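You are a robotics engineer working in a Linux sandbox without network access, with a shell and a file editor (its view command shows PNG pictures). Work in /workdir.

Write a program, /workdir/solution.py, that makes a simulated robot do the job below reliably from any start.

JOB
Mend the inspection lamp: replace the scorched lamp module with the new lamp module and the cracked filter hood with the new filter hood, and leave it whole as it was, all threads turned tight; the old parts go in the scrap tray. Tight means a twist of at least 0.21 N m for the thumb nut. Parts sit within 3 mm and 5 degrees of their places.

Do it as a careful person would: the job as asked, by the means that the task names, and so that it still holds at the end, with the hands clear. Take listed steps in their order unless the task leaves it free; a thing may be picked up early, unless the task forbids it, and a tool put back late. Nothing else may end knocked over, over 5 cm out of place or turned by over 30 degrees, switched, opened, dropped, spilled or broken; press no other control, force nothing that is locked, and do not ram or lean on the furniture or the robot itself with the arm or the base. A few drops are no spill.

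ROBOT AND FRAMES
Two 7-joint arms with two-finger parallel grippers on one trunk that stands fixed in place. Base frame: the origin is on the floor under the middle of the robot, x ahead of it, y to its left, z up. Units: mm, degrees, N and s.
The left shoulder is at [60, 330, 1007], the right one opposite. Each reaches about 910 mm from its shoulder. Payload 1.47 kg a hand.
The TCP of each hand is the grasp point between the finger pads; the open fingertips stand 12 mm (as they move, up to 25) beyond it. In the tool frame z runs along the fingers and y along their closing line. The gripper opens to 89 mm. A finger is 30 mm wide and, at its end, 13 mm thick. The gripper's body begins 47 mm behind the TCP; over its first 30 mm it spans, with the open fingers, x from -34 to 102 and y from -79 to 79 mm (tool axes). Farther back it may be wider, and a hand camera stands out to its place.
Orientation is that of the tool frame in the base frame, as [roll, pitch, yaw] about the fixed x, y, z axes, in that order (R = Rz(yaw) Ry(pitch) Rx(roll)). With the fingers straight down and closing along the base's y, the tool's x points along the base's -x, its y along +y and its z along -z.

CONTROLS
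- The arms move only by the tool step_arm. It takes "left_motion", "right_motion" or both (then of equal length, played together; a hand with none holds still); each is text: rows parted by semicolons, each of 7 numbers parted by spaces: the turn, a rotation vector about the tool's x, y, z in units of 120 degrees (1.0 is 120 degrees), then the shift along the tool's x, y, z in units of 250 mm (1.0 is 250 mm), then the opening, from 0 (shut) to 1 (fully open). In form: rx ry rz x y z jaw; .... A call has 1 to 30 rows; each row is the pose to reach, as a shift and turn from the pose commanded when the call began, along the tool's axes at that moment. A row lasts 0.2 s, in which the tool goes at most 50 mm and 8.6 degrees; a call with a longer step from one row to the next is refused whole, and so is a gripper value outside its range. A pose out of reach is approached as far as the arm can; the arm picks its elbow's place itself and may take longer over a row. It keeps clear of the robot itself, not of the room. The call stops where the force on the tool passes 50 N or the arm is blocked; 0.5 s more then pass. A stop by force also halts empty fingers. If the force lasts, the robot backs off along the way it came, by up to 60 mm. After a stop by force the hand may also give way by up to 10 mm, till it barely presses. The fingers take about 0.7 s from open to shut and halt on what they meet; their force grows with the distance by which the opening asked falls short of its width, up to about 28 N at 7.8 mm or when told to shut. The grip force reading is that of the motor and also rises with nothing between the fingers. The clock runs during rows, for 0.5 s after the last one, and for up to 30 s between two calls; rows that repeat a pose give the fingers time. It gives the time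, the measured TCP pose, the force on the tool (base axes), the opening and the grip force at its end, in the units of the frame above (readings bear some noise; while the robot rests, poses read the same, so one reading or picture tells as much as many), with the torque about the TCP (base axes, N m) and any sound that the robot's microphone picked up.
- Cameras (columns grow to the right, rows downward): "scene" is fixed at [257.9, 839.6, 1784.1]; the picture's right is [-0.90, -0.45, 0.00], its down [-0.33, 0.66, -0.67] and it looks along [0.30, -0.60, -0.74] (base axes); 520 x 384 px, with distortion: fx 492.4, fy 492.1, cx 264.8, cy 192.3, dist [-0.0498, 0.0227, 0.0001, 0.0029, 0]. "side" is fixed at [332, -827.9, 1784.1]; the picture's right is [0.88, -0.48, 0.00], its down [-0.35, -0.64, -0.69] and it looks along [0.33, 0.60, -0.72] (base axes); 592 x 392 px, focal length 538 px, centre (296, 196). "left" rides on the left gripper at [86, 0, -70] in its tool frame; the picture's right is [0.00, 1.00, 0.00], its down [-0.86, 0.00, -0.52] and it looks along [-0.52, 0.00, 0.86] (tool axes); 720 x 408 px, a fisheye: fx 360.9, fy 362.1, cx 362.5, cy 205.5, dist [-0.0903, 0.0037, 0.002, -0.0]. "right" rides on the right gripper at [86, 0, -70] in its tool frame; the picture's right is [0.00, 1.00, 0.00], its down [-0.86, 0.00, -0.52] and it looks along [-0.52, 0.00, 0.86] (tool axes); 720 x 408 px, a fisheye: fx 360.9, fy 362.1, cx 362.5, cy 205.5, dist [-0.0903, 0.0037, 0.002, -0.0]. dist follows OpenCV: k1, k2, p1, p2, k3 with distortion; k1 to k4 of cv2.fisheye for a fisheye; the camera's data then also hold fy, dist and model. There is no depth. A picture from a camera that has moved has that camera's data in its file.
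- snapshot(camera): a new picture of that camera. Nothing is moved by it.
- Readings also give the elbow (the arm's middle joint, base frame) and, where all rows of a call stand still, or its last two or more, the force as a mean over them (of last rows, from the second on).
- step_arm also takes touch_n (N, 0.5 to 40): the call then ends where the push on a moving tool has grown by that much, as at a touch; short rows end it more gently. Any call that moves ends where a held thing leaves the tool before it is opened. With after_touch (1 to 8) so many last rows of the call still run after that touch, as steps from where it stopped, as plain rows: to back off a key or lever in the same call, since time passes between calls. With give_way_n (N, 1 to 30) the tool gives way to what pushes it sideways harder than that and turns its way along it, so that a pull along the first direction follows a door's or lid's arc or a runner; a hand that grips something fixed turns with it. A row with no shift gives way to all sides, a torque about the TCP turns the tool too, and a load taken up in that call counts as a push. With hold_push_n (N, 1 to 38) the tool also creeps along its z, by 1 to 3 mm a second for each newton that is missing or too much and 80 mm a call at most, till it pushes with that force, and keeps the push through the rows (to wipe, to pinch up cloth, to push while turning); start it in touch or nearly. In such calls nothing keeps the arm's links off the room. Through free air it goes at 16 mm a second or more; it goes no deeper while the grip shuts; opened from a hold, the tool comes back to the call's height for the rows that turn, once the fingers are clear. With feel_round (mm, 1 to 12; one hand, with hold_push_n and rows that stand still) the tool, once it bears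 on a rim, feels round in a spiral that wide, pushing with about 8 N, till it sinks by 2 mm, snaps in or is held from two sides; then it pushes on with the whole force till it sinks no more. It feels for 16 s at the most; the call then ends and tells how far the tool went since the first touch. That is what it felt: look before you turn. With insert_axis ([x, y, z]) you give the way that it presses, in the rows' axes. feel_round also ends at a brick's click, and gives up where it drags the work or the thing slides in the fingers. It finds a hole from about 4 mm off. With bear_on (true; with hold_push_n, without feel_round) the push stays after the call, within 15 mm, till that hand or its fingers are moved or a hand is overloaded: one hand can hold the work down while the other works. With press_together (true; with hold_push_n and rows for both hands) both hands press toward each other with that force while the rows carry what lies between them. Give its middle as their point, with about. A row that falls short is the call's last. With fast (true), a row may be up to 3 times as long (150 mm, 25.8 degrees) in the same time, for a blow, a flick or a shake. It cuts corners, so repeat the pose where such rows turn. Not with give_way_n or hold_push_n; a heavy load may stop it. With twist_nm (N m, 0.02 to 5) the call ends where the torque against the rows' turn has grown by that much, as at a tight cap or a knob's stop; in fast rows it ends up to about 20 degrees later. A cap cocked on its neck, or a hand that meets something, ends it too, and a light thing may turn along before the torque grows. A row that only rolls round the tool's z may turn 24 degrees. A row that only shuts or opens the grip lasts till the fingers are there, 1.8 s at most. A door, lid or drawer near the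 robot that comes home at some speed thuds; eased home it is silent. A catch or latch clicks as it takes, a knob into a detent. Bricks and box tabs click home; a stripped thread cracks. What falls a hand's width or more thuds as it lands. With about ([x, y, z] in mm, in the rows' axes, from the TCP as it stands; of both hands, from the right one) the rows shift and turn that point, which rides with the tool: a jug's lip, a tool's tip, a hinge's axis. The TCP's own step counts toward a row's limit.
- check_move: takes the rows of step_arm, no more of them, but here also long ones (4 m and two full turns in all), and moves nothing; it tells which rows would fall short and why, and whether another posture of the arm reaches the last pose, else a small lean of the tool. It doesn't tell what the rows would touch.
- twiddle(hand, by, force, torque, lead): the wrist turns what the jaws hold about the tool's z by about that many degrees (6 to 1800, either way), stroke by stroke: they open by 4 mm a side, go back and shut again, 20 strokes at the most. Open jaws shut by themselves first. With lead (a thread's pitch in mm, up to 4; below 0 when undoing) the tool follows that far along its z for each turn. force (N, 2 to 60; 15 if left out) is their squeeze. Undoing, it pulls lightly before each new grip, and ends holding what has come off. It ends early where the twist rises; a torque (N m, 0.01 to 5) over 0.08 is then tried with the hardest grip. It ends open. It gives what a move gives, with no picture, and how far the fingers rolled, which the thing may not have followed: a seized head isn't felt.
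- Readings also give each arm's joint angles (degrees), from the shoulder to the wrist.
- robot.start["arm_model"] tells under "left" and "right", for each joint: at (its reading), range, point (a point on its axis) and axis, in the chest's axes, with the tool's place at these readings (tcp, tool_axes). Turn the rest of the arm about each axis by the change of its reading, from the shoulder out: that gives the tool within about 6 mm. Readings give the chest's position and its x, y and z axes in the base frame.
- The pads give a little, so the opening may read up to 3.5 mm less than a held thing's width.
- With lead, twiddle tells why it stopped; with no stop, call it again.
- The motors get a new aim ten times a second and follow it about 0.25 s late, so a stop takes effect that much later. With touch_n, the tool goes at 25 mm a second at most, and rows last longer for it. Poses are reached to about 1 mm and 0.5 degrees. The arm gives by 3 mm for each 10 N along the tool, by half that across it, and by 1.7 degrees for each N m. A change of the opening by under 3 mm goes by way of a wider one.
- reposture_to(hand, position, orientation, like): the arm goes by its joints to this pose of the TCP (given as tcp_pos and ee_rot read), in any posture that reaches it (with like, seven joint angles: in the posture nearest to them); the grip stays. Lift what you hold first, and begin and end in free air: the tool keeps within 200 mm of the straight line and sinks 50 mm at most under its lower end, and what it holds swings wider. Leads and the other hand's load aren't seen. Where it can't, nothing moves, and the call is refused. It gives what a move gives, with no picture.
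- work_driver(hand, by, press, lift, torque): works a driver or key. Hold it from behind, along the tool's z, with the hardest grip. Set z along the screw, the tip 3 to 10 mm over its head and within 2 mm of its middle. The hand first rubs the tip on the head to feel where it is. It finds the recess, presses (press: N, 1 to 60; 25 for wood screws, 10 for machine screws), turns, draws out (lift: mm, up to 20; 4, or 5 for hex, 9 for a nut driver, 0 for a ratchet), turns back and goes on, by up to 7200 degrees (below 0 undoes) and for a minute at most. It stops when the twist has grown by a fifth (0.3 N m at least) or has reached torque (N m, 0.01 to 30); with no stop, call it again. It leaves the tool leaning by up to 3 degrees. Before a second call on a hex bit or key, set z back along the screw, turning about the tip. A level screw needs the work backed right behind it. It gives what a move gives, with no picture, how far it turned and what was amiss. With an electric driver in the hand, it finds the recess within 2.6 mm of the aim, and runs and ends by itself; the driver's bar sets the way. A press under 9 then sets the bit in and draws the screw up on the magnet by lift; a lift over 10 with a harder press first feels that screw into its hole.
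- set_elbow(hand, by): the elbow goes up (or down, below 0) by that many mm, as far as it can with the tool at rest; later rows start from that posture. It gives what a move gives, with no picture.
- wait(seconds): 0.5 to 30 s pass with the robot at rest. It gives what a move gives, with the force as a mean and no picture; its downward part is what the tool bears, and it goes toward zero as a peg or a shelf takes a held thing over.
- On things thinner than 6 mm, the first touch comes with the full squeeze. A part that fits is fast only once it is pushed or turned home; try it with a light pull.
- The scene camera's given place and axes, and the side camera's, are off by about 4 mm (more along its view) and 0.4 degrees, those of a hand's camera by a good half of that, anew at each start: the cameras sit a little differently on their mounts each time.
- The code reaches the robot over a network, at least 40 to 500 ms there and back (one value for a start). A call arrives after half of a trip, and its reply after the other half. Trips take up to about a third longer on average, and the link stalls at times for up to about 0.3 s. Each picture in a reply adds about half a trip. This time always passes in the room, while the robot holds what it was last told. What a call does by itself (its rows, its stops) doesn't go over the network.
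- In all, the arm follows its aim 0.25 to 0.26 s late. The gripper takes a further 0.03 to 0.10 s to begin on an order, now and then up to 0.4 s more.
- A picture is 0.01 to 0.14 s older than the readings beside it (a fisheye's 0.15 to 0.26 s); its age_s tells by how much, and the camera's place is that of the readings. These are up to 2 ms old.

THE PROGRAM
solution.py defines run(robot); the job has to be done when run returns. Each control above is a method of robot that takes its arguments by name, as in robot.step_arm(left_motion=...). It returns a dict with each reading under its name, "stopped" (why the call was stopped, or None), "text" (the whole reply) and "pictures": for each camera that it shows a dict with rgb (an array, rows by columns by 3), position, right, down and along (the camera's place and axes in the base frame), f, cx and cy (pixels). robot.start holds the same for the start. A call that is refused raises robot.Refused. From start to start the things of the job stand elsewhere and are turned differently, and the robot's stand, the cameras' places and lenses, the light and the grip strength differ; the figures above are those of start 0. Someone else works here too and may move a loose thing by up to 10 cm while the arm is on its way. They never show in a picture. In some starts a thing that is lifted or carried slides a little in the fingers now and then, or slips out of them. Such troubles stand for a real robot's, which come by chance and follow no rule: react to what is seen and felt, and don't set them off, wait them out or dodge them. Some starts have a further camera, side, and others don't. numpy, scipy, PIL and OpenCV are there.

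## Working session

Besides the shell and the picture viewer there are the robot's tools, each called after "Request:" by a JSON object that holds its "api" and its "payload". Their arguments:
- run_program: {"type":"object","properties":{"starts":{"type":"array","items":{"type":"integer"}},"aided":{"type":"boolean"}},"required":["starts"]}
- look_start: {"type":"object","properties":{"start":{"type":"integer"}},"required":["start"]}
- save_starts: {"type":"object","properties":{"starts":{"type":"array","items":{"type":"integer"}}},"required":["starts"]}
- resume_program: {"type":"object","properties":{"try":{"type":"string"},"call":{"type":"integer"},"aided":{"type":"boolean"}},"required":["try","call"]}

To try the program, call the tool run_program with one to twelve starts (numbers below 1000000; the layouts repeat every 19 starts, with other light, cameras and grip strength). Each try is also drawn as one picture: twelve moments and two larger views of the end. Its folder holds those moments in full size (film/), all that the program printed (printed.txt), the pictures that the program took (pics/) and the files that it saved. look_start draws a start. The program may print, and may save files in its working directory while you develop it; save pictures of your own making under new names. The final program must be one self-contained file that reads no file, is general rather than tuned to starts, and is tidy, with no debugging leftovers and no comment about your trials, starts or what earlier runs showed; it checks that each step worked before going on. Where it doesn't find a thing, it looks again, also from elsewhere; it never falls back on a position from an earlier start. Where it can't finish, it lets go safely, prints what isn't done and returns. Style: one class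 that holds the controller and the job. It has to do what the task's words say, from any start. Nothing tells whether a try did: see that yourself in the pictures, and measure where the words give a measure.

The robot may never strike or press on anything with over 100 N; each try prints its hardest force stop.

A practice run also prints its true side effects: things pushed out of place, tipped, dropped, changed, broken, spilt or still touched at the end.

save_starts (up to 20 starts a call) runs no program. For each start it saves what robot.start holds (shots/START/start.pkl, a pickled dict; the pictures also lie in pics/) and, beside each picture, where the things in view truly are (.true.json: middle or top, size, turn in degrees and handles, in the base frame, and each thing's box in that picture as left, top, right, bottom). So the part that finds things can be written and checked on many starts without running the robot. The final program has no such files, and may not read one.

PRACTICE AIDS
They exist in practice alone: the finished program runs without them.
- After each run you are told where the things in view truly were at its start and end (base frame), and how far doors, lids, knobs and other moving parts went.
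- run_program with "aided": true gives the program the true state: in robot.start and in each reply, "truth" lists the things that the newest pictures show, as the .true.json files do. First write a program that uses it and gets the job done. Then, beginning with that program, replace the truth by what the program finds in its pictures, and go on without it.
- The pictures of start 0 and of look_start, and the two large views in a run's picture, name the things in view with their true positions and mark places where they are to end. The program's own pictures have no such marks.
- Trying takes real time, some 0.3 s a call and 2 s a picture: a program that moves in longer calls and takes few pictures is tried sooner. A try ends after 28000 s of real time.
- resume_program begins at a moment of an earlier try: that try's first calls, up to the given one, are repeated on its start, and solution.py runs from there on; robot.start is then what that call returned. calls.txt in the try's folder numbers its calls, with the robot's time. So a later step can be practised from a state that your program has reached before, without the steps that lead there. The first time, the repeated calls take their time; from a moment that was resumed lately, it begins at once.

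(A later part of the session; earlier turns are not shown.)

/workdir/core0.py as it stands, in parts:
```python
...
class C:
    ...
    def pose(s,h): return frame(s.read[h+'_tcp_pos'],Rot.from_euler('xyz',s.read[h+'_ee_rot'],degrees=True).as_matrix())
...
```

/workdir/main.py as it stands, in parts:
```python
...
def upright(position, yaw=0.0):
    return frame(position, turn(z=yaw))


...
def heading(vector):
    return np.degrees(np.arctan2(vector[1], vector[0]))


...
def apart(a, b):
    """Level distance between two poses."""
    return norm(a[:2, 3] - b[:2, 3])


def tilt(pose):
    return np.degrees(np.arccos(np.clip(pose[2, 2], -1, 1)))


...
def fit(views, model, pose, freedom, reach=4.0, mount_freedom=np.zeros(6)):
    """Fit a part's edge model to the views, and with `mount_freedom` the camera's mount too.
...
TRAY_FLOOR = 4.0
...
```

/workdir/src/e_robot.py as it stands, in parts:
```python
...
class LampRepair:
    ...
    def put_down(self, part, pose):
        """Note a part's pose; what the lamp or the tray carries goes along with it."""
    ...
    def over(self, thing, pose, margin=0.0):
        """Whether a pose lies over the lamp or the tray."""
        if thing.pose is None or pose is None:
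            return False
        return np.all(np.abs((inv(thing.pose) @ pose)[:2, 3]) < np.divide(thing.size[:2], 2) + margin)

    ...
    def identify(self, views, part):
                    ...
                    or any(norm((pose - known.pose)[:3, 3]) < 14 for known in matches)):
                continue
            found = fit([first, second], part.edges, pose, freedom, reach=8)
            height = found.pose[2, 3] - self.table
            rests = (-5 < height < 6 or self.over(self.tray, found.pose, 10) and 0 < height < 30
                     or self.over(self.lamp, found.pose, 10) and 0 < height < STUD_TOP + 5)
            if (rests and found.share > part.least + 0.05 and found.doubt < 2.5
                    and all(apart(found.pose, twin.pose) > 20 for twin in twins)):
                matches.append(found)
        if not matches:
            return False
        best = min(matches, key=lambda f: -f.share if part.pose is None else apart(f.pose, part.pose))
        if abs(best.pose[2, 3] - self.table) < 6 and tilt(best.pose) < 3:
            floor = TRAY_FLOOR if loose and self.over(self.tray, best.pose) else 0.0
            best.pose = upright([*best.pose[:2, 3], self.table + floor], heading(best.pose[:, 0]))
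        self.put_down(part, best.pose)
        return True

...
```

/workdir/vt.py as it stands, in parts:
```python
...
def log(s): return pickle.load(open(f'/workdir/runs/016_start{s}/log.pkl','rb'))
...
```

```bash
                    hand, self.stud_grip(hand, nut.pose[:3, 3], first), step=4, touch_n=5):
                break
            self.search(self.lamp)
        else:
            raise RuntimeError("the fingers do not get around a thumb nut")
        seat, angle = nut.pose[:3, 3], abs(last - first)
        for stroke in range(1, 17):
            self.grip(hand, 0.0)
            if not self.gripping(hand, nut):
                raise RuntimeError("the fingers have missed a thumb nut")
            self.roll(hand, seat, angle, 22.5, PITCH)
            risen = min(THREAD_LENGTH, stroke * angle / 360 * PITCH)
            nut.pose = upright(seat + risen * UP, self.yaw_at(hand, seat, last))
            if risen == THREAD_LENGTH and self.shift(hand, 4 * UP, step=0.8, touch_n=4):
                nut.pose = moved(nut.pose, 4 * UP)
                return self.take(nut, hand, grasp(nut, *NUT["grasps"][0]))
            self.move(hand, self.stud_grip(hand, seat + risen * UP, last), step=2)
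            self.grip(hand, nut.size[1] + 2 * GAP)
            self.roll(hand, seat, -angle, 22.5)
        raise RuntimeError("a thumb nut does not come off")

    def take_nut_off(self, nut):
        self.unscrew(nut)
        places = lambda: self.table_places(nut, moved(nut.pose, (-60, 0, 0)))
        self.bring(nut, places, lambda: self.lay_on_table(nut, places()),
                   lambda: nut.hand is None and nut.pose[2, 3] < self.table + 6)

    def scrap(self, part):
        self.bring(part, lambda: self.tray_places(part), lambda: self.lay_in_tray(part),
                   lambda: part.hand is None and self.in_tray(part))

    def fit_part(self, part, seat, seat_it):
        """Bring a part to its seat in the lamp; `seat_it` sets it in there."""
        def deliver():
            _, place = self.best_place(part.hand, part, part.hold, [self.lamp.pose @ frame(seat)])
            if place is None:
                return False
            turned = inv(self.lamp.pose) @ place
            if not self.measure_lamp(part, place):
                if self.still_held(part):
                    self.lay_on_table(part, self.table_places(part, place))
                    self.search(self.lamp)
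                return False
            place = self.lamp.pose @ turned
            self.travel(part.hand, place @ part.hold)
            if self.still_held(part) and seat_it(part, place):
                part.seat = seat
            return part.seat is not None

        self.bring(part, lambda: [self.lamp.pose @ frame(seat)], deliver, lambda: part.seat is not None)

    def seated(self, part, place):
        """Let go of a part in the lamp and see that it is at its place, in height too."""
        hand = part.hand
        self.let_go(part)
        part.pose = place
        self.play(hand, [self.aim[hand]])
        if self.track([self.look(hand)], part, rise=2) and norm((part.pose - place)[:3, 3]) < 3:
            return True
        self.search(part)
        return False

    def press_in(self, module, place):
        """Press the held module into its socket till it snaps in."""
        hand, self.heard = module.hand, ""
        height = self.lower(module, place, HOUSING_TOP - SOCKET_FLOOR)
        if height is None or height > HOUSING_TOP - SOCKET_FLOOR + 4:
            return False
        for push in (15, 20):
            if "snap" not in self.heard:
                self.play(hand, [self.aim[hand]] * 5, hold_push_n=push, **({"feel_round": 4} if height > 5 else {}))
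                height = (self.tool(hand) @ inv(module.hold))[2, 3] - place[2, 3]
        return "snap" in self.heard and self.seated(module, place)

    def set_over_studs(self, hood, place):
        """Ease the held hood down over both studs."""
        hand, entry = hood.hand, STUD_TOP - NUT_SEAT + 4
        for miss in [(0, 0), (1.5, 0), (-1.5, 0), (0, 1.5), (0, -1.5)]:
            height = self.lower(hood, place @ frame([*miss, 0]), entry)
            if height is None:
                return False
            if height < entry - 4:
                return self.seated(hood, place)
            self.shift(hand, 8 * UP, step=3)
        return False

    def start_on_stud(self, nut, place):
        """Set the held nut over its stud, down to where the thread begins."""
        hand, entry = nut.hand, STUD_TOP - NUT_SEAT - THREAD_LENGTH
        ring = [(0, 0)] + [1.4 * turn(z=angle)[:2, 0] for angle in (0, 180, 60, 240, 120, 300)]
        self.move(hand, moved(place @ nut.hold, 32 * UP), step=10, rest=1, touch_n=6)
        stud = fit([self.look(hand)], stud_edges, moved(place, (self.table - place[2, 3]) * UP), (1, 1, 0, 0, 0, 0), 2.5)
        if stud.share > 0.4:
            place = moved(stud.pose, (place[2, 3] - self.table) * UP)
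        for miss in ring:
            height = self.lower(nut, place @ frame([*miss, 0]), entry)
            if height is None:
                return False
            if height < entry / 2:
                nut.pose, nut.hand = place, None
                self.grip(hand, nut.size[1] + 2 * GAP)
                return True
            self.shift(hand, 8 * UP, step=3)
        return False

    def screw_down(self, nut):
        """Run the nut that sits on its stud down to the hood, and tighten it."""
        hand = min(SIDES, key=lambda hand: apart(self.aim[hand], nut.pose))
        first, last = STROKE[::-SIDES[hand]]
        axis, angle = nut.pose[:3, 3], abs(last - first)
        for stroke in range(16):
            underside = axis - min(THREAD_LENGTH, stroke * angle / 360 * PITCH) * UP
            wrist = 180 + self.reading[f"{hand}_joint angles"][6]
            now = nearest_angle(yaw_and_lean(self.aim[hand])[0], self.yaw_at(hand, axis, wrist))
            self.roll(hand, axis, self.yaw_at(hand, axis, first) - now, 22.5)
            self.move(hand, self.stud_grip(hand, underside, first), step=2)
            self.grip(hand, 0.0)
            if not self.gripping(hand, nut):
                raise RuntimeError("the fingers have missed a thumb nut")
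            if not self.roll(hand, axis, -angle, 12, PITCH, twist_nm=0.12):
                break
            self.grip(hand, nut.size[1] + 2 * GAP)
        else:
            raise RuntimeError("a thumb nut does not run down its stud")
        self.grip(hand, nut.size[1] + 2 * GAP)
        self.roll(hand, axis, 60 if stroke else 0.1, 22.5)
        self.grip(hand, 0.0)
        tight = not self.roll(hand, axis, -40, 2, twist_nm=TIGHT + 0.06)
        self.grip(hand, nut.size[1] + 2 * GAP)
        self.rise(hand)
        if not tight:
            raise RuntimeError("a thumb nut does not get tight")
        nut.seat = nut.seat - THREAD_LENGTH * UP
        self.put_down(self.lamp, self.lamp.pose)

    def put_nut_on(self, nut, along):
        self.fit_part(nut, np.array([along, 0, NUT_SEAT + THREAD_LENGTH]), self.start_on_stud)
        self.screw_down(nut)

    # ------------------------------------------------------------ the job

    def get_bearings(self):
        self.find_lamp()
        views = self.calibrate("right") + self.calibrate("left")
        self.map_table(views)
        for part in (self.tray, self.new_hood, self.new_module):
            if not self.identify(views, part):
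                self.search(part)

    def steps(self):
        return [("look the work over", self.get_bearings),
                *[("take a thumb nut off", lambda nut=nut: self.take_nut_off(nut)) for nut in self.nuts[::-1]],
                ("put the cracked hood in the tray", lambda: self.scrap(self.old_hood)),
                ("find the scorched module", self.find_scorched),
                ("put the scorched module in the tray", lambda: self.scrap(self.old_module)),
                ("fit the new module", lambda: self.fit_part(self.new_module, self.socket, self.press_in)),
                ("fit the new hood", lambda: self.fit_part(self.new_hood, HOOD_SEAT * UP, self.set_over_studs)),
                *[("put a thumb nut on and tighten it", lambda nut=nut, x=x: self.put_nut_on(nut, x))
                  for nut, x in zip(self.nuts[::-1], STUD_PLACES[::-1])]]

    def run(self):
        steps = self.steps()
        try:
            while steps:
                steps[0][1]()
                steps.pop(0)
            print("the lamp is mended")
        except (RuntimeError, self.robot.Refused) as trouble:
            print(f"cannot go on: {trouble}")
            print("not done: " + "; ".join(name for name, _ in steps))
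        for hand in SIDES:
            self.park(hand)


def run(robot):
    LampRepair(robot).run()
E
cat > build.sh <<'E'
cd /workdir; cat src/a_*.py src/b_*.py src/c_*.py src/d_*.py src/e_*.py > main.py; python3 -m pyflakes main.py 2>/dev/null || python3 -m py_compile main.py
E
cat > dev.py <<'E'
import sys,pickle,functools,traceback,time
sys.path.insert(0,'/workdir')
import numpy as np, main
from main import *
np.set_printoptions(suppress=True,precision=1,linewidth=200)
NAMES={'lamp':'lamp housing','cracked hood':'cracked filter hood','new hood':'filter hood','new module':'lamp module','scorched module':'scorched lamp module','sound module':'lamp module'}
class Proxy:
    def __init__(s,r,out): s.r=r; s.start=r.start; s.Refused=r.Refused; s.truth=r.start.get('truth') or []; s.out=out; s.n=0; s.t=0
    def snapshot(s,camera):
        o=s.r.snapshot(camera=camera); s.n+=1; s.truth=o.get('truth') or []; s.pic=o['pictures'][camera]; return o
    def step_arm(s,**k):
        o=s.r.step_arm(**k); s.n+=1; s.t=o['time']; h='left' if 'left_motion' in k else 'right'
        ex=[l[:130] for l in o['text'].split('\n') if l.startswith(('heard',h+' hand')) and 'as was asked' not in l]
        opt={a:b for a,b in k.items() if 'motion' not in a}
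        s.out('   . %d %s n=%d %s z=%.1f w=%.1f F=%s Mz=%.2f %s %s'%(s.n,h[0],k[h+'_motion'].count(';')+1,opt or '',o[h+'_tcp_pos'][2],o[h+'_width'],np.array(o[h+'_wrist_force']),o[h+'_moment'][2],(o['stopped'] or '')[:70],ex or ''))
        return o
class Dev(LampRepair):
    def __init__(s,robot):
        s.f=open('trace.txt','w'); s.log=[]; s.depth=0; s.stack=[]
        super().__init__(Proxy(robot,s.out))
    def out(s,t): s.f.write('%6.1f %s\n'%(s.robot.t,t)); s.f.flush()
    def err(s,part,pose=None):
        pose=part.pose if pose is None else pose
        if pose is None: return ''
        h={'lamp':85}.get(part.name,part.size[2]); c=apply(pose,[0,0,h/2])
        T=[t for t in s.robot.truth if t['name']==NAMES.get(part.name,part.name)]
        if not T: return 'at %s'%c
        t=min(T,key=lambda t:norm(c-t['centre'])); return 'at %s err %s tilt %s%s'%(c,c-t['centre'],t.get('tilt'),'' if part.round or part is s.tray else ' dyaw %.1f'%nearest_angle(heading(pose[:,0])-t['yaw'],0,180))
    def look(s,hand,masked=True):
        v=super().look(hand,masked)
        s.log.append(dict(n=s.robot.n,tag='/'.join(s.stack),hand=hand,pic={k:x for k,x in s.robot.pic.items() if k!='rgb'},tool=s.tool(hand),width=s.reading[hand+'_width'],truth=s.robot.truth,mount=s.mount[hand],lamp=s.lamp.pose,parts=[(p.name,p.pose,p.hand,p.hold,p.seat) for p in s.parts]))
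        return v
def wrap(name):
    f=getattr(LampRepair,name)
    @functools.wraps(f)
    def g(s,*a,**k):
        parts=[x for x in a if isinstance(x,SimpleNamespace) and hasattr(x,'name')]; p=parts[0] if parts else None
        big=name not in('track','still_held','identify','plan')
        if big: s.out('>'+name+' '+(p.name if p else ' '.join(x for x in a if isinstance(x,str))))
        s.stack.append(name); t0=time.process_time()
        try: r=f(s,*a,**k)
        finally: s.stack.pop()
        if name=='plan':
            if 'table_places' not in s.stack: s.out(' plan %s %.1fs'%(r and (r[0],round(heading(r[1][:,0])),r[2]),time.process_time()-t0))
            return r
        if name=='calibrate': p=s.lamp
        txt='' if p is None else p.name+' '+s.err(p,s.tool(p.hand)@inv(p.hold) if p.hand else None)+(' hold %s'%inv(p.hold)[:3,3] if p.hand else '')
        s.out('<%s %s %s %s'%(name,r if isinstance(r,(bool,float,np.bool_,type(None))) else '',txt,LAST[0] if not big else ''))
        return r
    setattr(Dev,name,g)
LAST=['']; _fit=main.fit
def fit2(*a,**k):
    f=_fit(*a,**k); LAST[0]=(LAST[0][-36:] if LAST[0] else '')+' [%.2f %d]'%(f.share,f.count); return f
main.fit=fit2
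for n in WRAP if 'WRAP' in dir() else 'calibrate track identify search plan table_places still_held close_on take fetch lower release lay_on_table lay_in_tray measure_lamp find_scorched unscrew seated press_in set_over_studs start_on_stud screw_down tighten measure_stud set_upright inspect'.split():
    if hasattr(LampRepair,n): wrap(n)
def run(robot):
    s=Dev(robot)
    try: s.run()
    except Exception: print(traceback.format_exc()[-900:]); s.out(traceback.format_exc())
    finally: pickle.dump(s.log,open('log.pkl','wb')); print('time',s.robot.t)
E
bash build.sh; cp solution.py collect.py; cat > solution.py <<'E'
import sys
sys.path.insert(0,'/workdir')
from dev import run
E
python3 - <<'E'
import sys; sys.path.insert(0,'/workdir')
import pickle,time,numpy as np
from main import *
from tools_truth import truth
from mont import load
np.set_printoptions(suppress=True,precision=1)
M=pickle.load(open('mounts.pkl','rb'))
for s in (1,2,3,4,5,6,8,9,10,11,13,14):
    R=LampRepair(SimpleNamespace(start=load(s))); L=pickle.load(open(f'runs/016_start{s}/log.pkl','rb')); T=truth(s); c=T['lamp housing'][0]['centre']
    R.put_down(R.lamp,upright([c[0],c[1],740],90)); V=[]
    for i in (0,1,6,7):
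        v=make_view(L[i]['pic']); v.camera=v.camera@M[s,L[i]['hand']]; hide_hand(v,L[i]['tool'],89); V.append(v)
    t=time.process_time(); R.map_table(V); out=[]
    for p,n in ((R.tray,'scrap tray'),(R.new_hood,'filter hood'),(R.new_module,'lamp module')):
        out.append((p.pose[:2,3]-T[n][0]['centre'][:2]) if R.identify(V,p) else None)
    t1=time.process_time()
    pl=[R.table_places(n,moved(n.pose,(-60,0,0))) for n in R.nuts]
    print(s,*out,[ (len(p),(p[0][:2,3]-c[:2]).tolist()) for p in pl],'%.1f %.1f'%(t1-t,time.process_time()-t1))
E
```

```text
1 [-0.5  0.7] [-0.3  0.3] [0.9 0.8] [(20, [-100.0, -100.0]), (20, [-100.0, 100.0])] 1.0 0.0
2 [-0.9 -0.9] [ 0.1 -0.7] [-0.5 -0.3] [(20, [-100.0, -100.0]), (20, [-100.0, 100.0])] 0.6 0.0
3 [-0.2 -0.9] [1.  2.4] [ 0.9 -1.5] [(20, [-100.0, -100.0]), (20, [-100.0, 100.0])] 0.7 0.0
4 [ 0.4 -0.2] [0.5 0.1] [1.3 0.4] [(20, [-100.0, -100.0]), (20, [-100.0, 100.0])] 0.5 0.1
5 [0.5 0.7] [ 0.2 -2. ] [0.8 1.8] [(20, [-100.0, -100.0]), (20, [-100.0, 100.0])] 0.5 0.0
6 [-0.8  0.3] [ 0.8 -1.6] [3.1 3.2] [(20, [-100.0, -100.0]), (20, [-100.0, 100.0])] 0.6 0.0
8 [-1.7 -0.2] [-1.4 -2.7] [-1.6 -2.3] [(20, [-100.0, -100.0]), (20, [-100.0, 100.0])] 0.7 0.0
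9 [-0.9  1.2] [-1.7 -1.7] [ 1.9 -0.8] [(20, [-100.0, -100.0]), (20, [-100.0, 80.0])] 0.6 0.0
10 [-1.  -0.3] [4.7 4.3] [-0.1 -1. ] [(20, [-100.0, -100.0]), (20, [-100.0, 80.0])] 0.6 0.0
11 [0.5 0.5] [-0.1 -1.2] [1.2 0.5] [(20, [-100.0, -100.0]), (20, [-100.0, 100.0])] 0.8 0.0
13 [-0.7 -1.2] [2.5 2.3] [ 0.4 -1.1] [(20, [-100.0, -100.0]), (20, [-100.0, 100.0])] 0.6 0.0
14 [-0.7  0.4] [ 1.5 -0.1] [ 0.8 -1.4] [(20, [-100.0, -100.0]), (20, [-100.0, 100.0])] 0.9 0.0
```

```bash
cd /workdir; python3 - <<'E'
s=open('src/e_robot.py').read()
s=s.replace('''                matches.append(found)
        if not matches:
            return False
        best = min(matches, key=lambda f: -f.share if part.pose is None else apart(f.pose, part.pose))
        if abs(best.pose[2, 3] - self.table) < 6 and tilt(best.pose) < 3:
            floor = TRAY_FLOOR if loose and self.over(self.tray, best.pose) else 0.0
            best.pose = upright([*best.pose[:2, 3], self.table + floor], heading(best.pose[:, 0]))
        self.put_down(part, best.pose)
''','''                floor = TRAY_FLOOR if loose and self.over(self.tray, found.pose) else 0.0
                if abs(height - floor) < 6 and tilt(found.pose) < 4:
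                    flat = upright([*found.pose[:2, 3], self.table + floor], heading(found.pose[:, 0]))
                    found = fit([first, second], part.edges, flat, np.multiply(freedom, (1, 1, 0, 0, 0, 1)), reach=6)
                matches.append(found)
        if not matches:
            return False
        best = min(matches, key=lambda f: -f.share if part.pose is None else apart(f.pose, part.pose))
        self.put_down(part, best.pose)
''')
open('src/e_robot.py','w').write(s)
E
bash build.sh
```

```text
(no output)
```

Request:
{"api": "run_program", "payload": {"starts": [3,18], "aided": true}}

```text
start 3: the program ran to its end; ended at 448 s after 259 calls; force stops 0; side effects: none; picture: runs/017_start3/film.png
truly, at the start (base frame, mm): filter hood middle [521.0, 349.0, 751.0], turned 6.0 degrees; lamp module middle [432.0, 0.0, 751.0], turned -176.0 degrees; thumb nut middle [530.0, 113.0, 819.0], turned -90.0 degrees; thumb nut middle [530.0, -83.0, 819.0], turned -90.0 degrees; cracked filter hood middle [530.0, 15.0, 799.0], turned -90.0 degrees; tray top [552.0, -243.0, 744.0], turned -76.0 degrees; lamp housing middle [530.0, 15.0, 782.0], turned -90.0 degrees; scrap tray middle [552.0, -243.0, 752.0], turned -76.0 degrees; blue last forepart middle [496.0, 495.0, 751.0], turned -180.0 degrees
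truly, at the end (base frame, mm): filter hood middle [521.0, 349.0, 751.0], turned 6.0 degrees; lamp module middle [530.0, 66.0, 789.0], turned -90.0 degrees; lamp module middle [530.0, 14.0, 789.0], turned -131.0 degrees; lamp module middle [531.0, -38.0, 789.0], turned -90.0 degrees; thumb nut middle [430.0, 115.0, 749.0], turned -106.0 degrees; thumb nut middle [428.0, -85.0, 749.0], turned -15.0 degrees; scorched lamp module middle [482.0, -216.0, 755.0], turned -106.0 degrees; cracked filter hood middle [556.0, -258.0, 755.0], turned -166.0 degrees; tray top [552.0, -243.0, 744.0], turned -76.0 degrees; blue last forepart middle [496.0, 495.0, 751.0], turned -180.0 degrees; yellow last heel middle [579.0, 585.0, 774.0], turned -180.0 degrees; green last forepart middle [501.0, 670.0, 751.0], turned -180.0 degrees; scrap tray middle [552.0, -243.0, 752.0], turned -76.0 degrees; orange instep block middle [655.0, 495.0, 763.0], turned -180.0 degrees
cannot go on: no hand can take the new module to its place
not done: fit the new module; fit the new hood; put a thumb nut on and tighten it; put a thumb nut on and tighten it
time 447.8

start 18: the program ran to its end; ended at 722 s after 466 calls; force stops 0; side effects: none; picture: runs/017_start18/film.png
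truly, at the start (base frame, mm): filter hood middle [517.0, 180.0, 751.0], turned -129.0 degrees; lamp module middle [437.0, -188.0, 751.0], turned 71.0 degrees; thumb nut middle [530.0, 13.0, 819.0], turned -90.0 degrees; thumb nut middle [530.0, -183.0, 819.0], turned -90.0 degrees; cracked filter hood middle [530.0, -85.0, 799.0], turned -90.0 degrees; tray top [585.0, -332.0, 744.0], turned -102.0 degrees; scrap tray middle [585.0, -332.0, 752.0], turned -102.0 degrees; lamp housing middle [530.0, -85.0, 782.0], turned -90.0 degrees; lamp leaflet middle [757.0, 46.0, 873.0], turned -99.0 degrees
truly, at the end (base frame, mm): filter hood middle [517.0, 180.0, 751.0], turned -129.0 degrees; lamp module middle [530.0, -33.0, 789.0], turned -90.0 degrees; lamp module middle [530.0, -85.0, 791.0], turned 84.0 degrees; lamp module middle [530.0, -137.0, 789.0], turned -90.0 degrees; thumb nut middle [427.0, 14.0, 749.0], turned -74.0 degrees; thumb nut middle [410.0, -124.0, 749.0], turned 157.0 degrees; scorched lamp module middle [578.0, -368.0, 755.0], turned -132.0 degrees; cracked filter hood middle [589.0, -316.0, 755.0], turned -12.0 degrees; tray top [585.0, -332.0, 744.0], turned -102.0 degrees; blue last forepart middle [496.0, 395.0, 751.0], turned -180.0 degrees; green last forepart middle [502.0, 570.0, 751.0], turned -180.0 degrees; yellow last heel middle [579.0, 485.0, 774.0], turned -180.0 degrees; scrap tray middle [585.0, -332.0, 752.0], turned -102.0 degrees; yellow instep block middle [659.0, 480.0, 763.0], turned -180.0 degrees; orange instep block middle [655.0, 395.0, 763.0], turned -180.0 degrees
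the new module does not come free
the new module does not come free
the new module does not come free
the new module does not come free
the new module does not come free
the new module does not come free
cannot go on: the new module could not be brought to its place
not done: fit the new module; fit the new hood; put a thumb nut on and tighten it; put a thumb nut on and tighten it
time 721.4
```

```bash
cd /workdir; grep -v '   \. ' runs/017_start3/trace.txt | cut -c1-170 | head -120; echo; awk '/>press_in/{p=1} p' runs/017_start3/trace.txt | cut -c1-220 | head -30
```

```text
   0.0 >calibrate right
  23.4 <calibrate  lamp at [529.6  14.4 781.2] err [-0.4 -0.6 -0.8] tilt 0 dyaw 0.2 
  23.4 >calibrate left
  52.6 <calibrate  lamp at [531.2  15.4 781.2] err [ 1.2  0.4 -0.8] tilt 0 dyaw 0.4 
  52.6 <identify True scrap tray at [ 551.7 -244.   751.2] err [-0.3 -1.  -0.8] tilt 0 0] [0.94 381] [0.86 1315] [0.91 135] [0.91 135]
  52.6 <identify True new hood at [518.7 348.  749.7] err [-2.3 -1.  -1.3] tilt 0 dyaw 0.7  46] [1.00 152] [1.00 152] [0.49 68] [0.20 27]
  52.6 <identify True new module at [432.3  -1.7 749.7] err [ 0.3 -1.7 -1.3] tilt 0  152] [0.49 68] [0.20 27] [0.67 197] [0.68 199]
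  52.6 >unscrew thumb nut
  62.2 <track True lamp at [531.4  15.5 781.2] err [ 1.4  0.5 -0.8] tilt 0 dyaw 0.4 51] [0.87 349] [0.87 351] [0.87 349] [0.87 351]
  62.2 <track True thumb nut at [530.6 113.4 817.7] err [ 0.6  0.4 -1.3] tilt 0 51] [0.87 349] [0.87 351] [0.83 108] [0.82 107]
 149.4 >take thumb nut
 152.8 <still_held True thumb nut at [531.8 114.2 868.2] err [ 0.8 -0.8 -1.8] tilt 0 hold [ 2.5  0.8 28.5] .80 52] [0.78 51] [0.80 52] [0.14 9] [0.11 7]
 152.8 <take True thumb nut at [531.8 114.2 868.2] err [ 0.8 -0.8 -1.8] tilt 0 hold [ 2.5  0.8 28.5] 
 152.8 <unscrew True thumb nut at [531.8 114.2 868.2] err [ 0.8 -0.8 -1.8] tilt 0 hold [ 2.5  0.8 28.5] 
 152.8 >table_places thumb nut
 152.8 <table_places  thumb nut at [531.8 114.2 868.2] err [ 0.8 -0.8 -1.8] tilt 0 hold [ 2.5  0.8 28.5] 
 152.8 >lay_on_table thumb nut
 161.3 <still_held True thumb nut at [432.6 115.5 870. ] err [ 1.6  0.5 -2. ] tilt 0 hold [ 1.7  0.1 29.2] .65 42] [0.66 43] [0.66 43] [0.12 8] [0.06 4]
 161.3 >lower thumb nut
 167.1 <still_held True thumb nut at [430.3 116.6 758.9] err [ 2.3  0.6 -2.1] tilt 0 hold [ 1.6  0.3 29. ] 63 41] [0.63 41] [0.20 13] [0.20 13] [0.14 9]
 170.5 <lower -0.852324567208484 thumb nut at [432.1 115.6 746.8] err [  4.1  -0.4 -14.2] tilt 0 hold [ 1.6  0.3 29. ] 
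 170.5 >release thumb nut
 174.3 <track True thumb nut at [431.2 114.8 747.7] err [ 1.2 -0.2 -1.3] tilt 0 .20 13] [0.20 13] [0.14 9] [0.98 64] [0.98 64]
 174.3 <release True thumb nut at [431.2 114.8 747.7] err [ 1.2 -0.2 -1.3] tilt 0 
 174.3 <lay_on_table True thumb nut at [431.2 114.8 747.7] err [ 1.2 -0.2 -1.3] tilt 0 
 174.3 >unscrew thumb nut
 187.4 <track True lamp at [529.7  13.9 781.2] err [-0.3 -1.1 -0.8] tilt 0 dyaw 0.4  64] [0.98 64] [0.71 180] [0.70 178] [0.69 175]
 187.4 <track True thumb nut at [530.4 -84.2 817.7] err [ 0.4 -1.2 -1.3] tilt 0 180] [0.70 178] [0.69 175] [0.60 78] [0.58 76]
 298.5 >take thumb nut
 302.0 <still_held True thumb nut at [531.  -83.6 869.1] err [ 1.  -0.6 -1.9] tilt 1 hold [-1.6 -0.4 29.3] 63 41] [0.65 42] [0.66 43] [0.15 10] [0.17 11]
 302.0 <take True thumb nut at [531.  -83.6 869.1] err [ 1.  -0.6 -1.9] tilt 1 hold [-1.6 -0.4 29.3] 
 302.0 <unscrew True thumb nut at [531.  -83.6 869.1] err [ 1.  -0.6 -1.9] tilt 1 hold [-1.6 -0.4 29.3] 
 302.0 >table_places thumb nut
 302.0 <table_places  thumb nut at [531.  -83.6 869.1] err [ 1.  -0.6 -1.9] tilt 1 hold [-1.6 -0.4 29.3] 
 302.0 >lay_on_table thumb nut
 303.9 <still_held True thumb nut at [428.2 -85.8 869.2] err [ 2.2 -0.8 -1.8] tilt 1 hold [-1.8 -0.1 29.2] .66 43] [0.63 41] [0.15 10] [0.08 5] [0.09 6]
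 303.9 >lower thumb nut
 309.7 <still_held True thumb nut at [428.5 -86.  758.8] err [ 1.5 -1.  -2.2] tilt 1 hold [-1.9 -0.6 29.6] .78 51] [0.72 47] [0.68 44] [0.12 8] [0.11 7]
 313.2 <lower -0.9926910421196453 thumb nut at [429.3 -86.4 746.7] err [  2.3  -1.4 -14.3] tilt 1 hold [-1.9 -0.6 29.6] 
 313.2 >release thumb nut
 317.1 <track True thumb nut at [427.7 -86.2 747.7] err [-0.3 -1.2 -1.3] tilt 0 0.72 47] [0.68 44] [0.12 8] [0.11 7] [0.97 63]
 317.1 <release True thumb nut at [427.7 -86.2 747.7] err [-0.3 -1.2 -1.3] tilt 0 
 317.1 <lay_on_table True thumb nut at [427.7 -86.2 747.7] err [-0.3 -1.2 -1.3] tilt 0 
 317.1 >fetch cracked hood
 317.1  plan ('right', -90, (0, 0, 3.0)) 0.0s
 317.1 >close_on cracked hood
 320.3 <track True cracked hood at [530.8  13.  797.7] err [ 0.8 -1.  -1.3] tilt 0 dyaw 0.5 0.12 8] [0.11 7] [0.97 63] [0.86 65] [0.84 64]
 323.4 <track True cracked hood at [530.5  13.3 797.7] err [ 0.5 -0.7 -1.3] tilt 0 dyaw 0.5 .11 7] [0.97 63] [0.86 65] [0.84 64] [0.82 62]
 326.5 <track True cracked hood at [530.6  13.4 797.7] err [ 0.6 -0.6 -1.3] tilt 0 dyaw 0.5 97 63] [0.86 65] [0.84 64] [0.82 62] [0.76 47]
 329.3 <close_on True cracked hood at [530.6  13.4 797.7] err [ 0.6 -0.6 -1.3] tilt 0 dyaw 0.5 
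 329.3 >take cracked hood
 333.1 <still_held True cracked hood at [529.6  15.6 875.2] err [-0.4 -0.4 -0.8] tilt 1 dyaw 0.4 hold [ 1.  -0.2 24. ] 92 57] [0.94 58] [0.92 57] [0.89 55] [0.39 30]
 333.1 <take True cracked hood at [529.6  15.6 875.2] err [-0.4 -0.4 -0.8] tilt 1 dyaw 0.4 hold [ 1.  -0.2 24. ] 
 333.1 <fetch True cracked hood at [529.6  15.6 875.2] err [-0.4 -0.4 -0.8] tilt 1 dyaw 0.4 hold [ 1.  -0.2 24. ] 
 333.1 >lay_in_tray cracked hood
 336.3 <still_held True cracked hood at [ 548.2 -228.9  876. ] err [ 0.2 -0.9 -1. ] tilt 1 dyaw 0.3 hold [ 1.3  0.6 24.8] 97 60] [0.97 60] [0.97 60] [0.97 60] [0.59 45]
 336.3 <track True scrap tray at [ 551.6 -243.5  751.2] err [-0.4 -0.5 -0.8] tilt 0 97 60] [0.97 60] [0.97 60] [0.59 45] [1.00 16]
 338.3 <still_held True cracked hood at [ 554.3 -258.2  875.5] err [ 0.3 -1.2 -0.5] tilt 1 dyaw 0.4 hold [ 1.4  0.9 24.9] 97 60] [0.97 60] [0.97 60] [0.97 60] [0.58 44]
 338.3 >lower cracked hood
 343.8 <still_held True cracked hood at [ 554.2 -260.   766.4] err [ 0.2 -1.  -0.6] tilt 1 dyaw 0.4 hold [ 1.3  1.  24.5] 95 59] [0.95 59] [0.95 59] [0.95 59] [0.42 32]
 347.4 <lower 1.051678899019521 cracked hood at [ 556.4 -259.1  754.7] err [  2.4  -0.1 -12.3] tilt 1 dyaw 0.3 hold [ 1.3  1.  24.5] 
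 347.4 >release cracked hood
 351.2 <track True cracked hood at [ 555.7 -259.1  753.7] err [-0.3 -1.1 -1.3] tilt 0 dyaw 0.3 95 59] [0.95 59] [0.95 59] [0.42 32] [0.99 75]
 351.2 <release True cracked hood at [ 555.7 -259.1  753.7] err [-0.3 -1.1 -1.3] tilt 0 dyaw 0.3 
 351.2 <lay_in_tray True cracked hood at [ 555.7 -259.1  753.7] err [-0.3 -1.1 -1.3] tilt 0 dyaw 0.3 
 351.2 >find_scorched 
 359.8 <track True lamp at [531.   14.3 781.2] err [ 1.   0.3 -0.8] tilt 0 dyaw 0.8 5 59] [0.42 32] [0.99 75] [0.57 246] [0.57 247]
 359.8 <find_scorched None  
 359.8 >fetch scorched module
 359.8  plan ('right', -59, (0, 0, 10.5)) 0.1s
 359.8 >close_on scorched module
 368.8 <track True scorched module at [531.6  11.8 787.7] err [ 1.6 -2.2 -1.3] tilt 0  75] [0.57 246] [0.57 247] [0.84 76] [0.88 79]
 371.8 <track True scorched module at [531.   11.9 787.7] err [ 1.  -2.1 -1.3] tilt 0  246] [0.57 247] [0.84 76] [0.88 79] [0.68 61]
 375.0 <track True scorched module at [531.2  11.8 787.7] err [ 1.2 -2.2 -1.3] tilt 0 84 76] [0.88 79] [0.68 61] [0.62 56] [0.58 52]
 377.3 <close_on True scorched module at [531.2  11.8 787.7] err [ 1.2 -2.2 -1.3] tilt 0 
 377.3 >take scorched module
 381.3 <still_held True scorched module at [530.3  10.8 863.9] err [ 1.3 -2.2 -2.1] tilt 0 hold [ 0.2  0.  35.5] 63 57] [0.62 56] [0.60 54] [0.21 19] [0.23 21]
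 381.3 <take True scorched module at [530.3  10.8 863.9] err [ 1.3 -2.2 -2.1] tilt 0 hold [ 0.2  0.  35.5] 
 381.3 <fetch True scorched module at [530.3  10.8 863.9] err [ 1.3 -2.2 -2.1] tilt 0 hold [ 0.2  0.  35.5] 
 381.3 >lay_in_tray scorched module
 384.1 <still_held True scorched module at [ 484.8 -223.1  864.1] err [ 0.8 -2.1 -1.9] tilt 0 hold [ 0.2  0.2 35.7] 66 59] [0.64 58] [0.66 59] [0.20 18] [0.28 25]
 384.1 <track True scrap tray at [ 551.1 -241.4  751.2] err [-0.9  1.6 -0.8] tilt 0 66 59] [0.20 18] [0.28 25] [0.85 50] [0.85 50]
 385.8 <still_held True scorched module at [ 484.4 -219.3  864.6] err [ 0.4 -1.3 -1.4] tilt 0 hold [ 0.2  0.4 35.1] 67 60] [0.67 60] [0.23 21] [0.20 18] [0.26 23]
 385.8 >lower scorched module
 390.9 <still_held True scorched module at [ 482.6 -217.7  765.5] err [ 1.6 -1.7 -1.5] tilt 0 hold [ 0.2  0.8 35.5] 47 42] [0.46 41] [0.28 25] [0.31 28] [0.16 14]
 394.2 <lower -0.561315633939671 scorched module at [ 483.6 -218.1  753.1] err [  2.6  -2.1 -13.9] tilt 0 hold [ 0.2  0.8 35.5] 
 394.2 >release scorched module
 397.9 <track True scorched module at [ 482.7 -218.6  753.7] err [ 0.7 -2.6 -1.3] tilt 0 28 25] [0.31 28] [0.16 14] [0.67 60] [0.69 62]
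 397.9 <release True scorched module at [ 482.7 -218.6  753.7] err [ 0.7 -2.6 -1.3] tilt 0 
 397.9 <lay_in_tray True scorched module at [ 482.7 -218.6  753.7] err [ 0.7 -2.6 -1.3] tilt 0 
 397.9 >fetch new module
 397.9  plan ('left', 15, (0, 0, 10.5)) 0.0s
 397.9 >close_on new module
 405.2 <track True new module at [432.8  -0.  749.7] err [ 0.8 -0.  -1.3] tilt 0 6 14] [0.67 60] [0.69 62] [0.74 110] [0.74 110]
 409.8 <track True new module at [432.4  -0.1 749.7] err [ 0.4 -0.1 -1.3] tilt 0  60] [0.69 62] [0.74 110] [0.74 110] [0.52 77]
 413.1 <track True new module at [432.    0.5 749.7] err [-0.   0.5 -1.3] tilt 0  62] [0.74 110] [0.74 110] [0.52 77] [0.45 66]
 415.4 <close_on True new module at [432.    0.5 749.7] err [-0.   0.5 -1.3] tilt 0 
 415.4 >take new module
 419.8 <still_held True new module at [430.6   0.9 864.2] err [-0.4 -0.1 -0.8] tilt 0 hold [ 0.7  0.2 35.5] 42 62] [0.43 63] [0.45 66] [0.11 17] [0.09 14]
 419.8 <take True new module at [430.6   0.9 864.2] err [-0.4 -0.1 -0.8] tilt 0 hold [ 0.7  0.2 35.5] 
 419.8 <fetch True new module at [430.6   0.9 864.2] err [-0.4 -0.1 -0.8] tilt 0 hold [ 0.7  0.2 35.5] 
 419.8 >measure_lamp new module
 423.6 <track True lamp at [531.4  14.2 781.2] err [ 1.4  0.2 -0.8] tilt 0 dyaw 0.5 43 63] [0.45 66] [0.11 17] [0.09 14] [0.61 357]
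 423.6 <measure_lamp True new module at [444.7  56.5 894.3] err [-0.3 -0.5 -0.7] tilt 0 hold [ 0.7  0.2 35.5] 
 425.5 <still_held True new module at [530.7  11.8 864.3] err [-0.3 -0.2 -1.7] tilt 0 hold [ 0.7  0.1 36. ] 52 77] [0.53 78] [0.53 78] [0.17 25] [0.09 14]
 425.5 >press_in new module
 425.5 >lower new module
 428.9 <still_held True new module at [533.   13.9 808.2] err [ 0.  -0.1 -0.8] tilt 0 hold [ 0.6 -0.1 35.9] 53 78] [0.53 79] [0.54 80] [0.22 32] [0.09 14]
 432.4 <lower 7.324961535040416 new module at [530.1  13.2 795. ] err [ -2.9  -0.8 -14. ] tilt 0 hold [ 0.6 -0.1 35.9] 
 435.6 >seated new module
 438.9 <track True new module at [529.7  12.  792.3] err [-0.3 -2.   3.3] tilt 0 53 79] [0.54 80] [0.22 32] [0.09 14] [0.79 117]
 438.9 >search new module
 443.7 <track True lamp at [531.   14.2 781.2] err [ 1.   0.2 -0.8] tilt 0 dyaw 0.7 4 80] [0.22 32] [0.09 14] [0.79 117] [0.57 388]
 443.7 <identify True new module at [531.4  14.5 786.2] err [ 1.4  0.5 -2.8] tilt 0 56] [0.58 169] [0.41 120] [0.34 100] [0.57 165]
 443.7 <search None new module at [531.4  14.5 786.2] err [ 1.4  0.5 -2.8] tilt 0 
 443.7 <seated False new module at [531.4  14.5 786.2] err [ 1.4  0.5 -2.8] tilt 0 
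 443.7 <press_in False new module at [531.4  14.5 786.2] err [ 1.4  0.5 -2.8] tilt 0 
 443.7 >fetch new module
 443.7  plan None 0.1s
 443.7 >table_places new module

 425.5 >press_in new module
 425.5 >lower new module
 428.9    . 246 l n=7 {'touch_n': 6} z=833.1 w=31.9 F=[ 0.5 -0.7  0. ] Mz=-0.01  
 428.9 <still_held True new module at [533.   13.9 808.2] err [ 0.  -0.1 -0.8] tilt 0 hold [ 0.6 -0.1 35.9] 53 78] [0.53 79] [0.54 80] [0.22 32] [0.09 14]
 430.4    . 248 l n=3 {'touch_n': 5} z=824.7 w=31.9 F=[-0.4 -0.9 -0.5] Mz=0.01  
 432.4    . 249 l n=14 {'touch_n': 4} z=819.9 w=31.9 F=[-3.   0.  -0.8] Mz=0.00 stopped in row 7 (left hand): the force on the tool changed by as much 
 432.4 <lower 7.324961535040416 new module at [530.1  13.2 795. ] err [ -2.9  -0.8 -14. ] tilt 0 hold [ 0.6 -0.1 35.9] 
 435.6    . 250 l n=5 {'hold_push_n': 15, 'feel_round': 4} z=812.4 w=31.9 F=[0.  0.2 0.2] Mz=-0.04 stopped in row 5 (left hand): it sank and bears again, or is held from ['heard: snap']
 435.6 >seated new module
 436.6    . 251 l n=1  z=812.3 w=44.9 F=[-0.4  0.1 -0.1] Mz=0.02  
 438.1    . 252 l n=4  z=888.8 w=44.9 F=[-1.   0.5 -1. ] Mz=0.02  
 438.9    . 253 l n=1  z=888.3 w=44.9 F=[0.4 0.  0.4] Mz=-0.03  
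 438.9 <track True new module at [529.7  12.  792.3] err [-0.3 -2.   3.3] tilt 0 53 79] [0.54 80] [0.22 32] [0.09 14] [0.79 117]
 438.9 >search new module
 441.7    . 255 l n=9  z=1068.5 w=88.8 F=[-0.3  0.4  0.5] Mz=-0.01  
 443.7    . 257 l n=6  z=1069.1 w=88.8 F=[-0.8 -0.1  0. ] Mz=-0.01  
 443.7 <track True lamp at [531.   14.2 781.2] err [ 1.   0.2 -0.8] tilt 0 dyaw 0.7 4 80] [0.22 32] [0.09 14] [0.79 117] [0.57 388]
 443.7 <identify True new module at [531.4  14.5 786.2] err [ 1.4  0.5 -2.8] tilt 0 56] [0.58 169] [0.41 120] [0.34 100] [0.57 165]
 443.7 <search None new module at [531.4  14.5 786.2] err [ 1.4  0.5 -2.8] tilt 0 
 443.7 <seated False new module at [531.4  14.5 786.2] err [ 1.4  0.5 -2.8] tilt 0 
 443.7 <press_in False new module at [531.4  14.5 786.2] err [ 1.4  0.5 -2.8] tilt 0 
 443.7 >fetch new module
 443.7  plan None 0.1s
 443.7 >table_places new module
 443.7 <table_places  new module at [531.4  14.5 786.2] err [ 1.4  0.5 -2.8] tilt 0 
 443.7  plan None 0.1s
 447.8    . 259 l n=13  z=1055.0 w=88.8 F=[-0.3  0.4 -0.1] Mz=0.00  
```

```bash
cd /workdir; awk '/>press_in/{p=1} p' runs/017_start18/trace.txt | cut -c1-220 | head -24;  awk '/>unscrew/{p=1} p' runs/017_start18/trace.txt | cut -c1-150 | head -64 | tail -60
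```

```text
 397.3 >press_in new module
 397.3 >lower new module
 400.8    . 231 r n=7 {'touch_n': 6} z=832.1 w=31.8 F=[0.  0.4 0.5] Mz=0.00  
 400.8 <still_held True new module at [529.8 -84.5 807.2] err [ 0.8 -0.5 -2.8] tilt 0 hold [-0.3  0.4 35.9] 59 87] [0.59 88] [0.30 44] [0.12 18] [0.17 25]
 402.5    . 233 r n=3 {'touch_n': 5} z=824.1 w=31.8 F=[-0.4  0.  -0.5] Mz=0.00  
 404.2    . 234 r n=14 {'touch_n': 4} z=819.5 w=31.8 F=[-0.2  0.3 -0.8] Mz=-0.02 stopped in row 5 (right hand): the force on the tool changed by as muc 
 404.2 <lower 7.7777514740854485 new module at [530.3 -85.  794.6] err [  1.3  -1.  -15.4] tilt 0 hold [-0.3  0.4 35.9] 
 407.2    . 235 r n=5 {'hold_push_n': 15, 'feel_round': 4} z=811.6 w=31.8 F=[0.9 0.  0.1] Mz=0.01 stopped in row 5 (right hand): it sank and bears again, or is held fro ['heard: snap']
 407.2 >seated new module
 408.3    . 236 r n=1  z=811.6 w=45.8 F=[-0.3  0.4  0.2] Mz=0.01  
 409.9    . 237 r n=4  z=887.9 w=45.8 F=[ 0.6  0.4 -0.1] Mz=0.03  
 410.7    . 238 r n=1  z=887.9 w=45.8 F=[0.8 0.1 0. ] Mz=0.02  
 410.7 <track True new module at [528.6 -82.3 792.6] err [-1.4  2.7  3.6] tilt 0 59 88] [0.30 44] [0.12 18] [0.17 25] [0.78 116]
 410.7 >search new module
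 413.6    . 240 r n=9  z=1067.9 w=88.9 F=[ 0.7 -0.6  1.1] Mz=0.03  
 415.7    . 242 r n=5  z=1067.4 w=88.9 F=[-0.2 -0.2 -0.7] Mz=-0.02  
 415.7 <track True lamp at [530.6 -84.9 780.3] err [ 0.6  0.1 -1.7] tilt 0 dyaw -0.1 0 44] [0.12 18] [0.17 25] [0.78 116] [0.58 390]
 415.7 <identify True new module at [528.3 -84.8 790.9] err [-1.7  0.2  1.9] tilt 0 79] [0.63 183] [0.59 171] [0.63 185] [0.61 177]
 415.7 <search None new module at [528.3 -84.8 790.9] err [-1.7  0.2  1.9] tilt 0 
 415.7 <seated False new module at [528.3 -84.8 790.9] err [-1.7  0.2  1.9] tilt 0 
 415.7 <press_in False new module at [528.3 -84.8 790.9] err [-1.7  0.2  1.9] tilt 0 
 415.7 >fetch new module
 415.7  plan ('right', -75, (0, 0, 10.5)) 0.1s
 415.7 >close_on new module
  66.9 <track True thumb nut at [529.5  13.1 816.8] err [-0.5  0.1 -2.2] tilt 0 34] [0.83 335] [0.82 334] [0.88 115] [0.87 113]
  70.7    . 40 l n=13 {'touch_n': 5} z=836.5 w=41.8 F=[ 0.5  0.9 -0.1] Mz=0.00  
  71.9    . 41 l n=1  z=836.6 w=27.9 F=[-0.2  0.9 -0.4] Mz=-0.02  
  75.0    . 42 l n=12  z=837.3 w=27.9 F=[-0.1  1.2  2.5] Mz=0.02  
  75.9    . 43 l n=1  z=837.3 w=27.9 F=[-0.2  1.2  3.3] Mz=0.00  
  76.9    . 44 l n=1  z=836.7 w=42.1 F=[0.1 0.1 0.5] Mz=-0.01  
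  80.0    . 45 l n=12  z=837.0 w=42.1 F=[-0.1 -0.3  1.4] Mz=0.01  
  81.6    . 46 l n=1  z=836.8 w=28.4 F=[-1.   1.6  0.5] Mz=0.01  
  84.8    . 47 l n=12  z=837.9 w=28.4 F=[1.1 0.5 0.5] Mz=0.00  
  85.7    . 48 l n=1  z=837.9 w=28.4 F=[ 0.6 -0.1 -1.2] Mz=0.04  
  86.8    . 49 l n=1  z=837.7 w=41.7 F=[0.1 0.1 0.7] Mz=-0.01  
  89.9    . 50 l n=12  z=838.0 w=41.7 F=[ 0.2 -0.2  0. ] Mz=0.02  
  91.2    . 51 l n=1  z=837.3 w=27.7 F=[0.1 1.6 0.6] Mz=0.01  
  94.3    . 52 l n=12  z=838.2 w=27.7 F=[0.9 0.3 0.2] Mz=-0.03  
  95.2    . 53 l n=1  z=838.2 w=27.7 F=[0.4 0.4 1.2] Mz=0.01  
  96.3    . 54 l n=1  z=838.4 w=42.1 F=[1.  0.7 0.1] Mz=0.01  
  99.4    . 55 l n=12  z=838.3 w=42.1 F=[-0.1  0.6 -0.8] Mz=-0.06  
 100.6    . 56 l n=1  z=838.8 w=28.0 F=[-0.1  2.4  0.2] Mz=0.00  
 103.7    . 57 l n=12  z=839.6 w=28.0 F=[ 1.3  2.2 -0.4] Mz=0.01  
 104.6    . 58 l n=1  z=839.6 w=28.0 F=[ 2.1  2.8 -1. ] Mz=-0.01  
 105.7    . 59 l n=1  z=839.5 w=42.0 F=[-0.7 -0.8 -0.8] Mz=-0.02  
 108.7    . 60 l n=12  z=839.8 w=42.0 F=[0.3 0.2 1.2] Mz=-0.01  
 110.0    . 61 l n=1  z=839.8 w=27.9 F=[-0.9  1.6  1.3] Mz=-0.03  
 113.1    . 62 l n=12  z=840.8 w=27.9 F=[ 2.8  0.7 -1.8] Mz=-0.01  
 114.0    . 63 l n=1  z=840.8 w=27.9 F=[-0.6  2.3  0.9] Mz=0.05  
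 115.1    . 64 l n=1  z=840.7 w=42.3 F=[-0.3  0.4 -0.3] Mz=-0.03  
 118.3    . 65 l n=12  z=840.8 w=42.3 F=[-0.2  0.2  0.1] Mz=-0.03  
 119.8    . 66 l n=1  z=840.5 w=27.9 F=[-0.3  2.1  0.3] Mz=0.01  
 122.9    . 67 l n=12  z=841.3 w=27.9 F=[2.  3.1 0. ] Mz=-0.03  
 123.7    . 68 l n=1  z=841.3 w=27.9 F=[ 2.4  2.8 -0.6] Mz=0.02  
 124.8    . 69 l n=1  z=841.4 w=42.0 F=[0.2 1.  0.8] Mz=0.02  
 127.9    . 70 l n=12  z=841.5 w=42.0 F=[ 0.  -0.3 -0.3] Mz=0.00  
 129.5    . 71 l n=1  z=841.5 w=28.1 F=[3.7 0.8 1.1] Mz=-0.01  
 132.6    . 72 l n=12  z=842.7 w=28.1 F=[ 1.7  0.7 -0.8] Mz=-0.04  
 133.4    . 73 l n=1  z=842.7 w=28.1 F=[ 0.8  0.6 -0.1] Mz=0.01  
 134.5    . 74 l n=1  z=842.5 w=42.2 F=[0.3 0.6 0.3] Mz=-0.02  
 137.6    . 75 l n=12  z=843.1 w=42.2 F=[ 0.8  0.3 -0.4] Mz=-0.02  
 138.7    . 76 l n=1  z=842.8 w=28.1 F=[-0.2  2.9  0.2] Mz=0.01  
 141.8    . 77 l n=12  z=843.7 w=28.1 F=[-1.   0.3 -1.1] Mz=0.00  
 143.4    . 78 l n=6 {'touch_n': 4} z=843.7 w=28.1 F=[-0.2  0.7 -0.4] Mz=0.02 stopped in row 4 (left hand): the force on the tool changed by as much 
 144.2    . 79 l n=1  z=843.7 w=28.1 F=[-0.1  0.   0.4] Mz=0.04  
 145.5    . 80 l n=1  z=842.8 w=41.8 F=[ 0.3 -0.2  0.3] Mz=0.03  
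 148.6    . 81 l n=12  z=843.4 w=41.8 F=[-0.1  0.1  0. ] Mz=0.01  
 150.0    . 82 l n=1  z=843.6 w=28.5 F=[-0.5  2.6  0.3] Mz=0.02  
 153.1    . 83 l n=12  z=844.0 w=28.5 F=[ 1.3  3.  -0.2] Mz=-0.01  
 155.0    . 84 l n=6 {'touch_n': 4} z=846.8 w=28.5 F=[ 0.4  2.2 -1.7] Mz=0.02  
 155.0 >take thumb nut
 157.7    . 85 l n=10 {'touch_n': 8} z=872.2 w=28.5 F=[ 0.7  0.2 -1.4] Mz=0.01  
 158.5    . 86 l n=1  z=888.2 w=28.5 F=[0.4 0.5 0.4] Mz=0.01  
 158.5 <still_held True thumb nut at [529.1  11.2 868.9] err [-0.9 -0.8 -2.1] tilt 0 hold [-1.5 -0.1 28.3] .68 44] [0.69 45] [0.69 45] [0.09 6] [0.11 
 158.5 <take True thumb nut at [529.1  11.2 868.9] err [-0.9 -0.8 -2.1] tilt 0 hold [-1.5 -0.1 28.3] 
 158.5 <unscrew True thumb nut at [529.1  11.2 868.9] err [-0.9 -0.8 -2.1] tilt 0 hold [-1.5 -0.1 28.3] 
 158.5 >table_places thumb nut
 158.5 <table_places  thumb nut at [529.1  11.2 868.9] err [-0.9 -0.8 -2.1] tilt 0 hold [-1.5 -0.1 28.3] 
 158.5 >lay_on_table thumb nut
 165.6    . 88 l n=30  z=888.1 w=28.5 F=[ 0.2  0.5 -1.2] Mz=0.01  
 166.9    . 89 l n=3  z=887.6 w=28.5 F=[ 0.   0.2 -0.4] Mz=-0.02  
 166.9 <still_held True thumb nut at [431.1  16.1 867. ] err [ 2.1  1.1 -4. ] tilt 0 hold [-2.7  0.  29.6] .71 46] [0.69 45] [0.75 49] [0.06 4] [0.05 
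 166.9 >lower thumb nut
 173.0    . 92 l n=12 {'touch_n': 6} z=778.9 w=28.5 F=[-0.1  0.5 -0.4] Mz=0.00  
```

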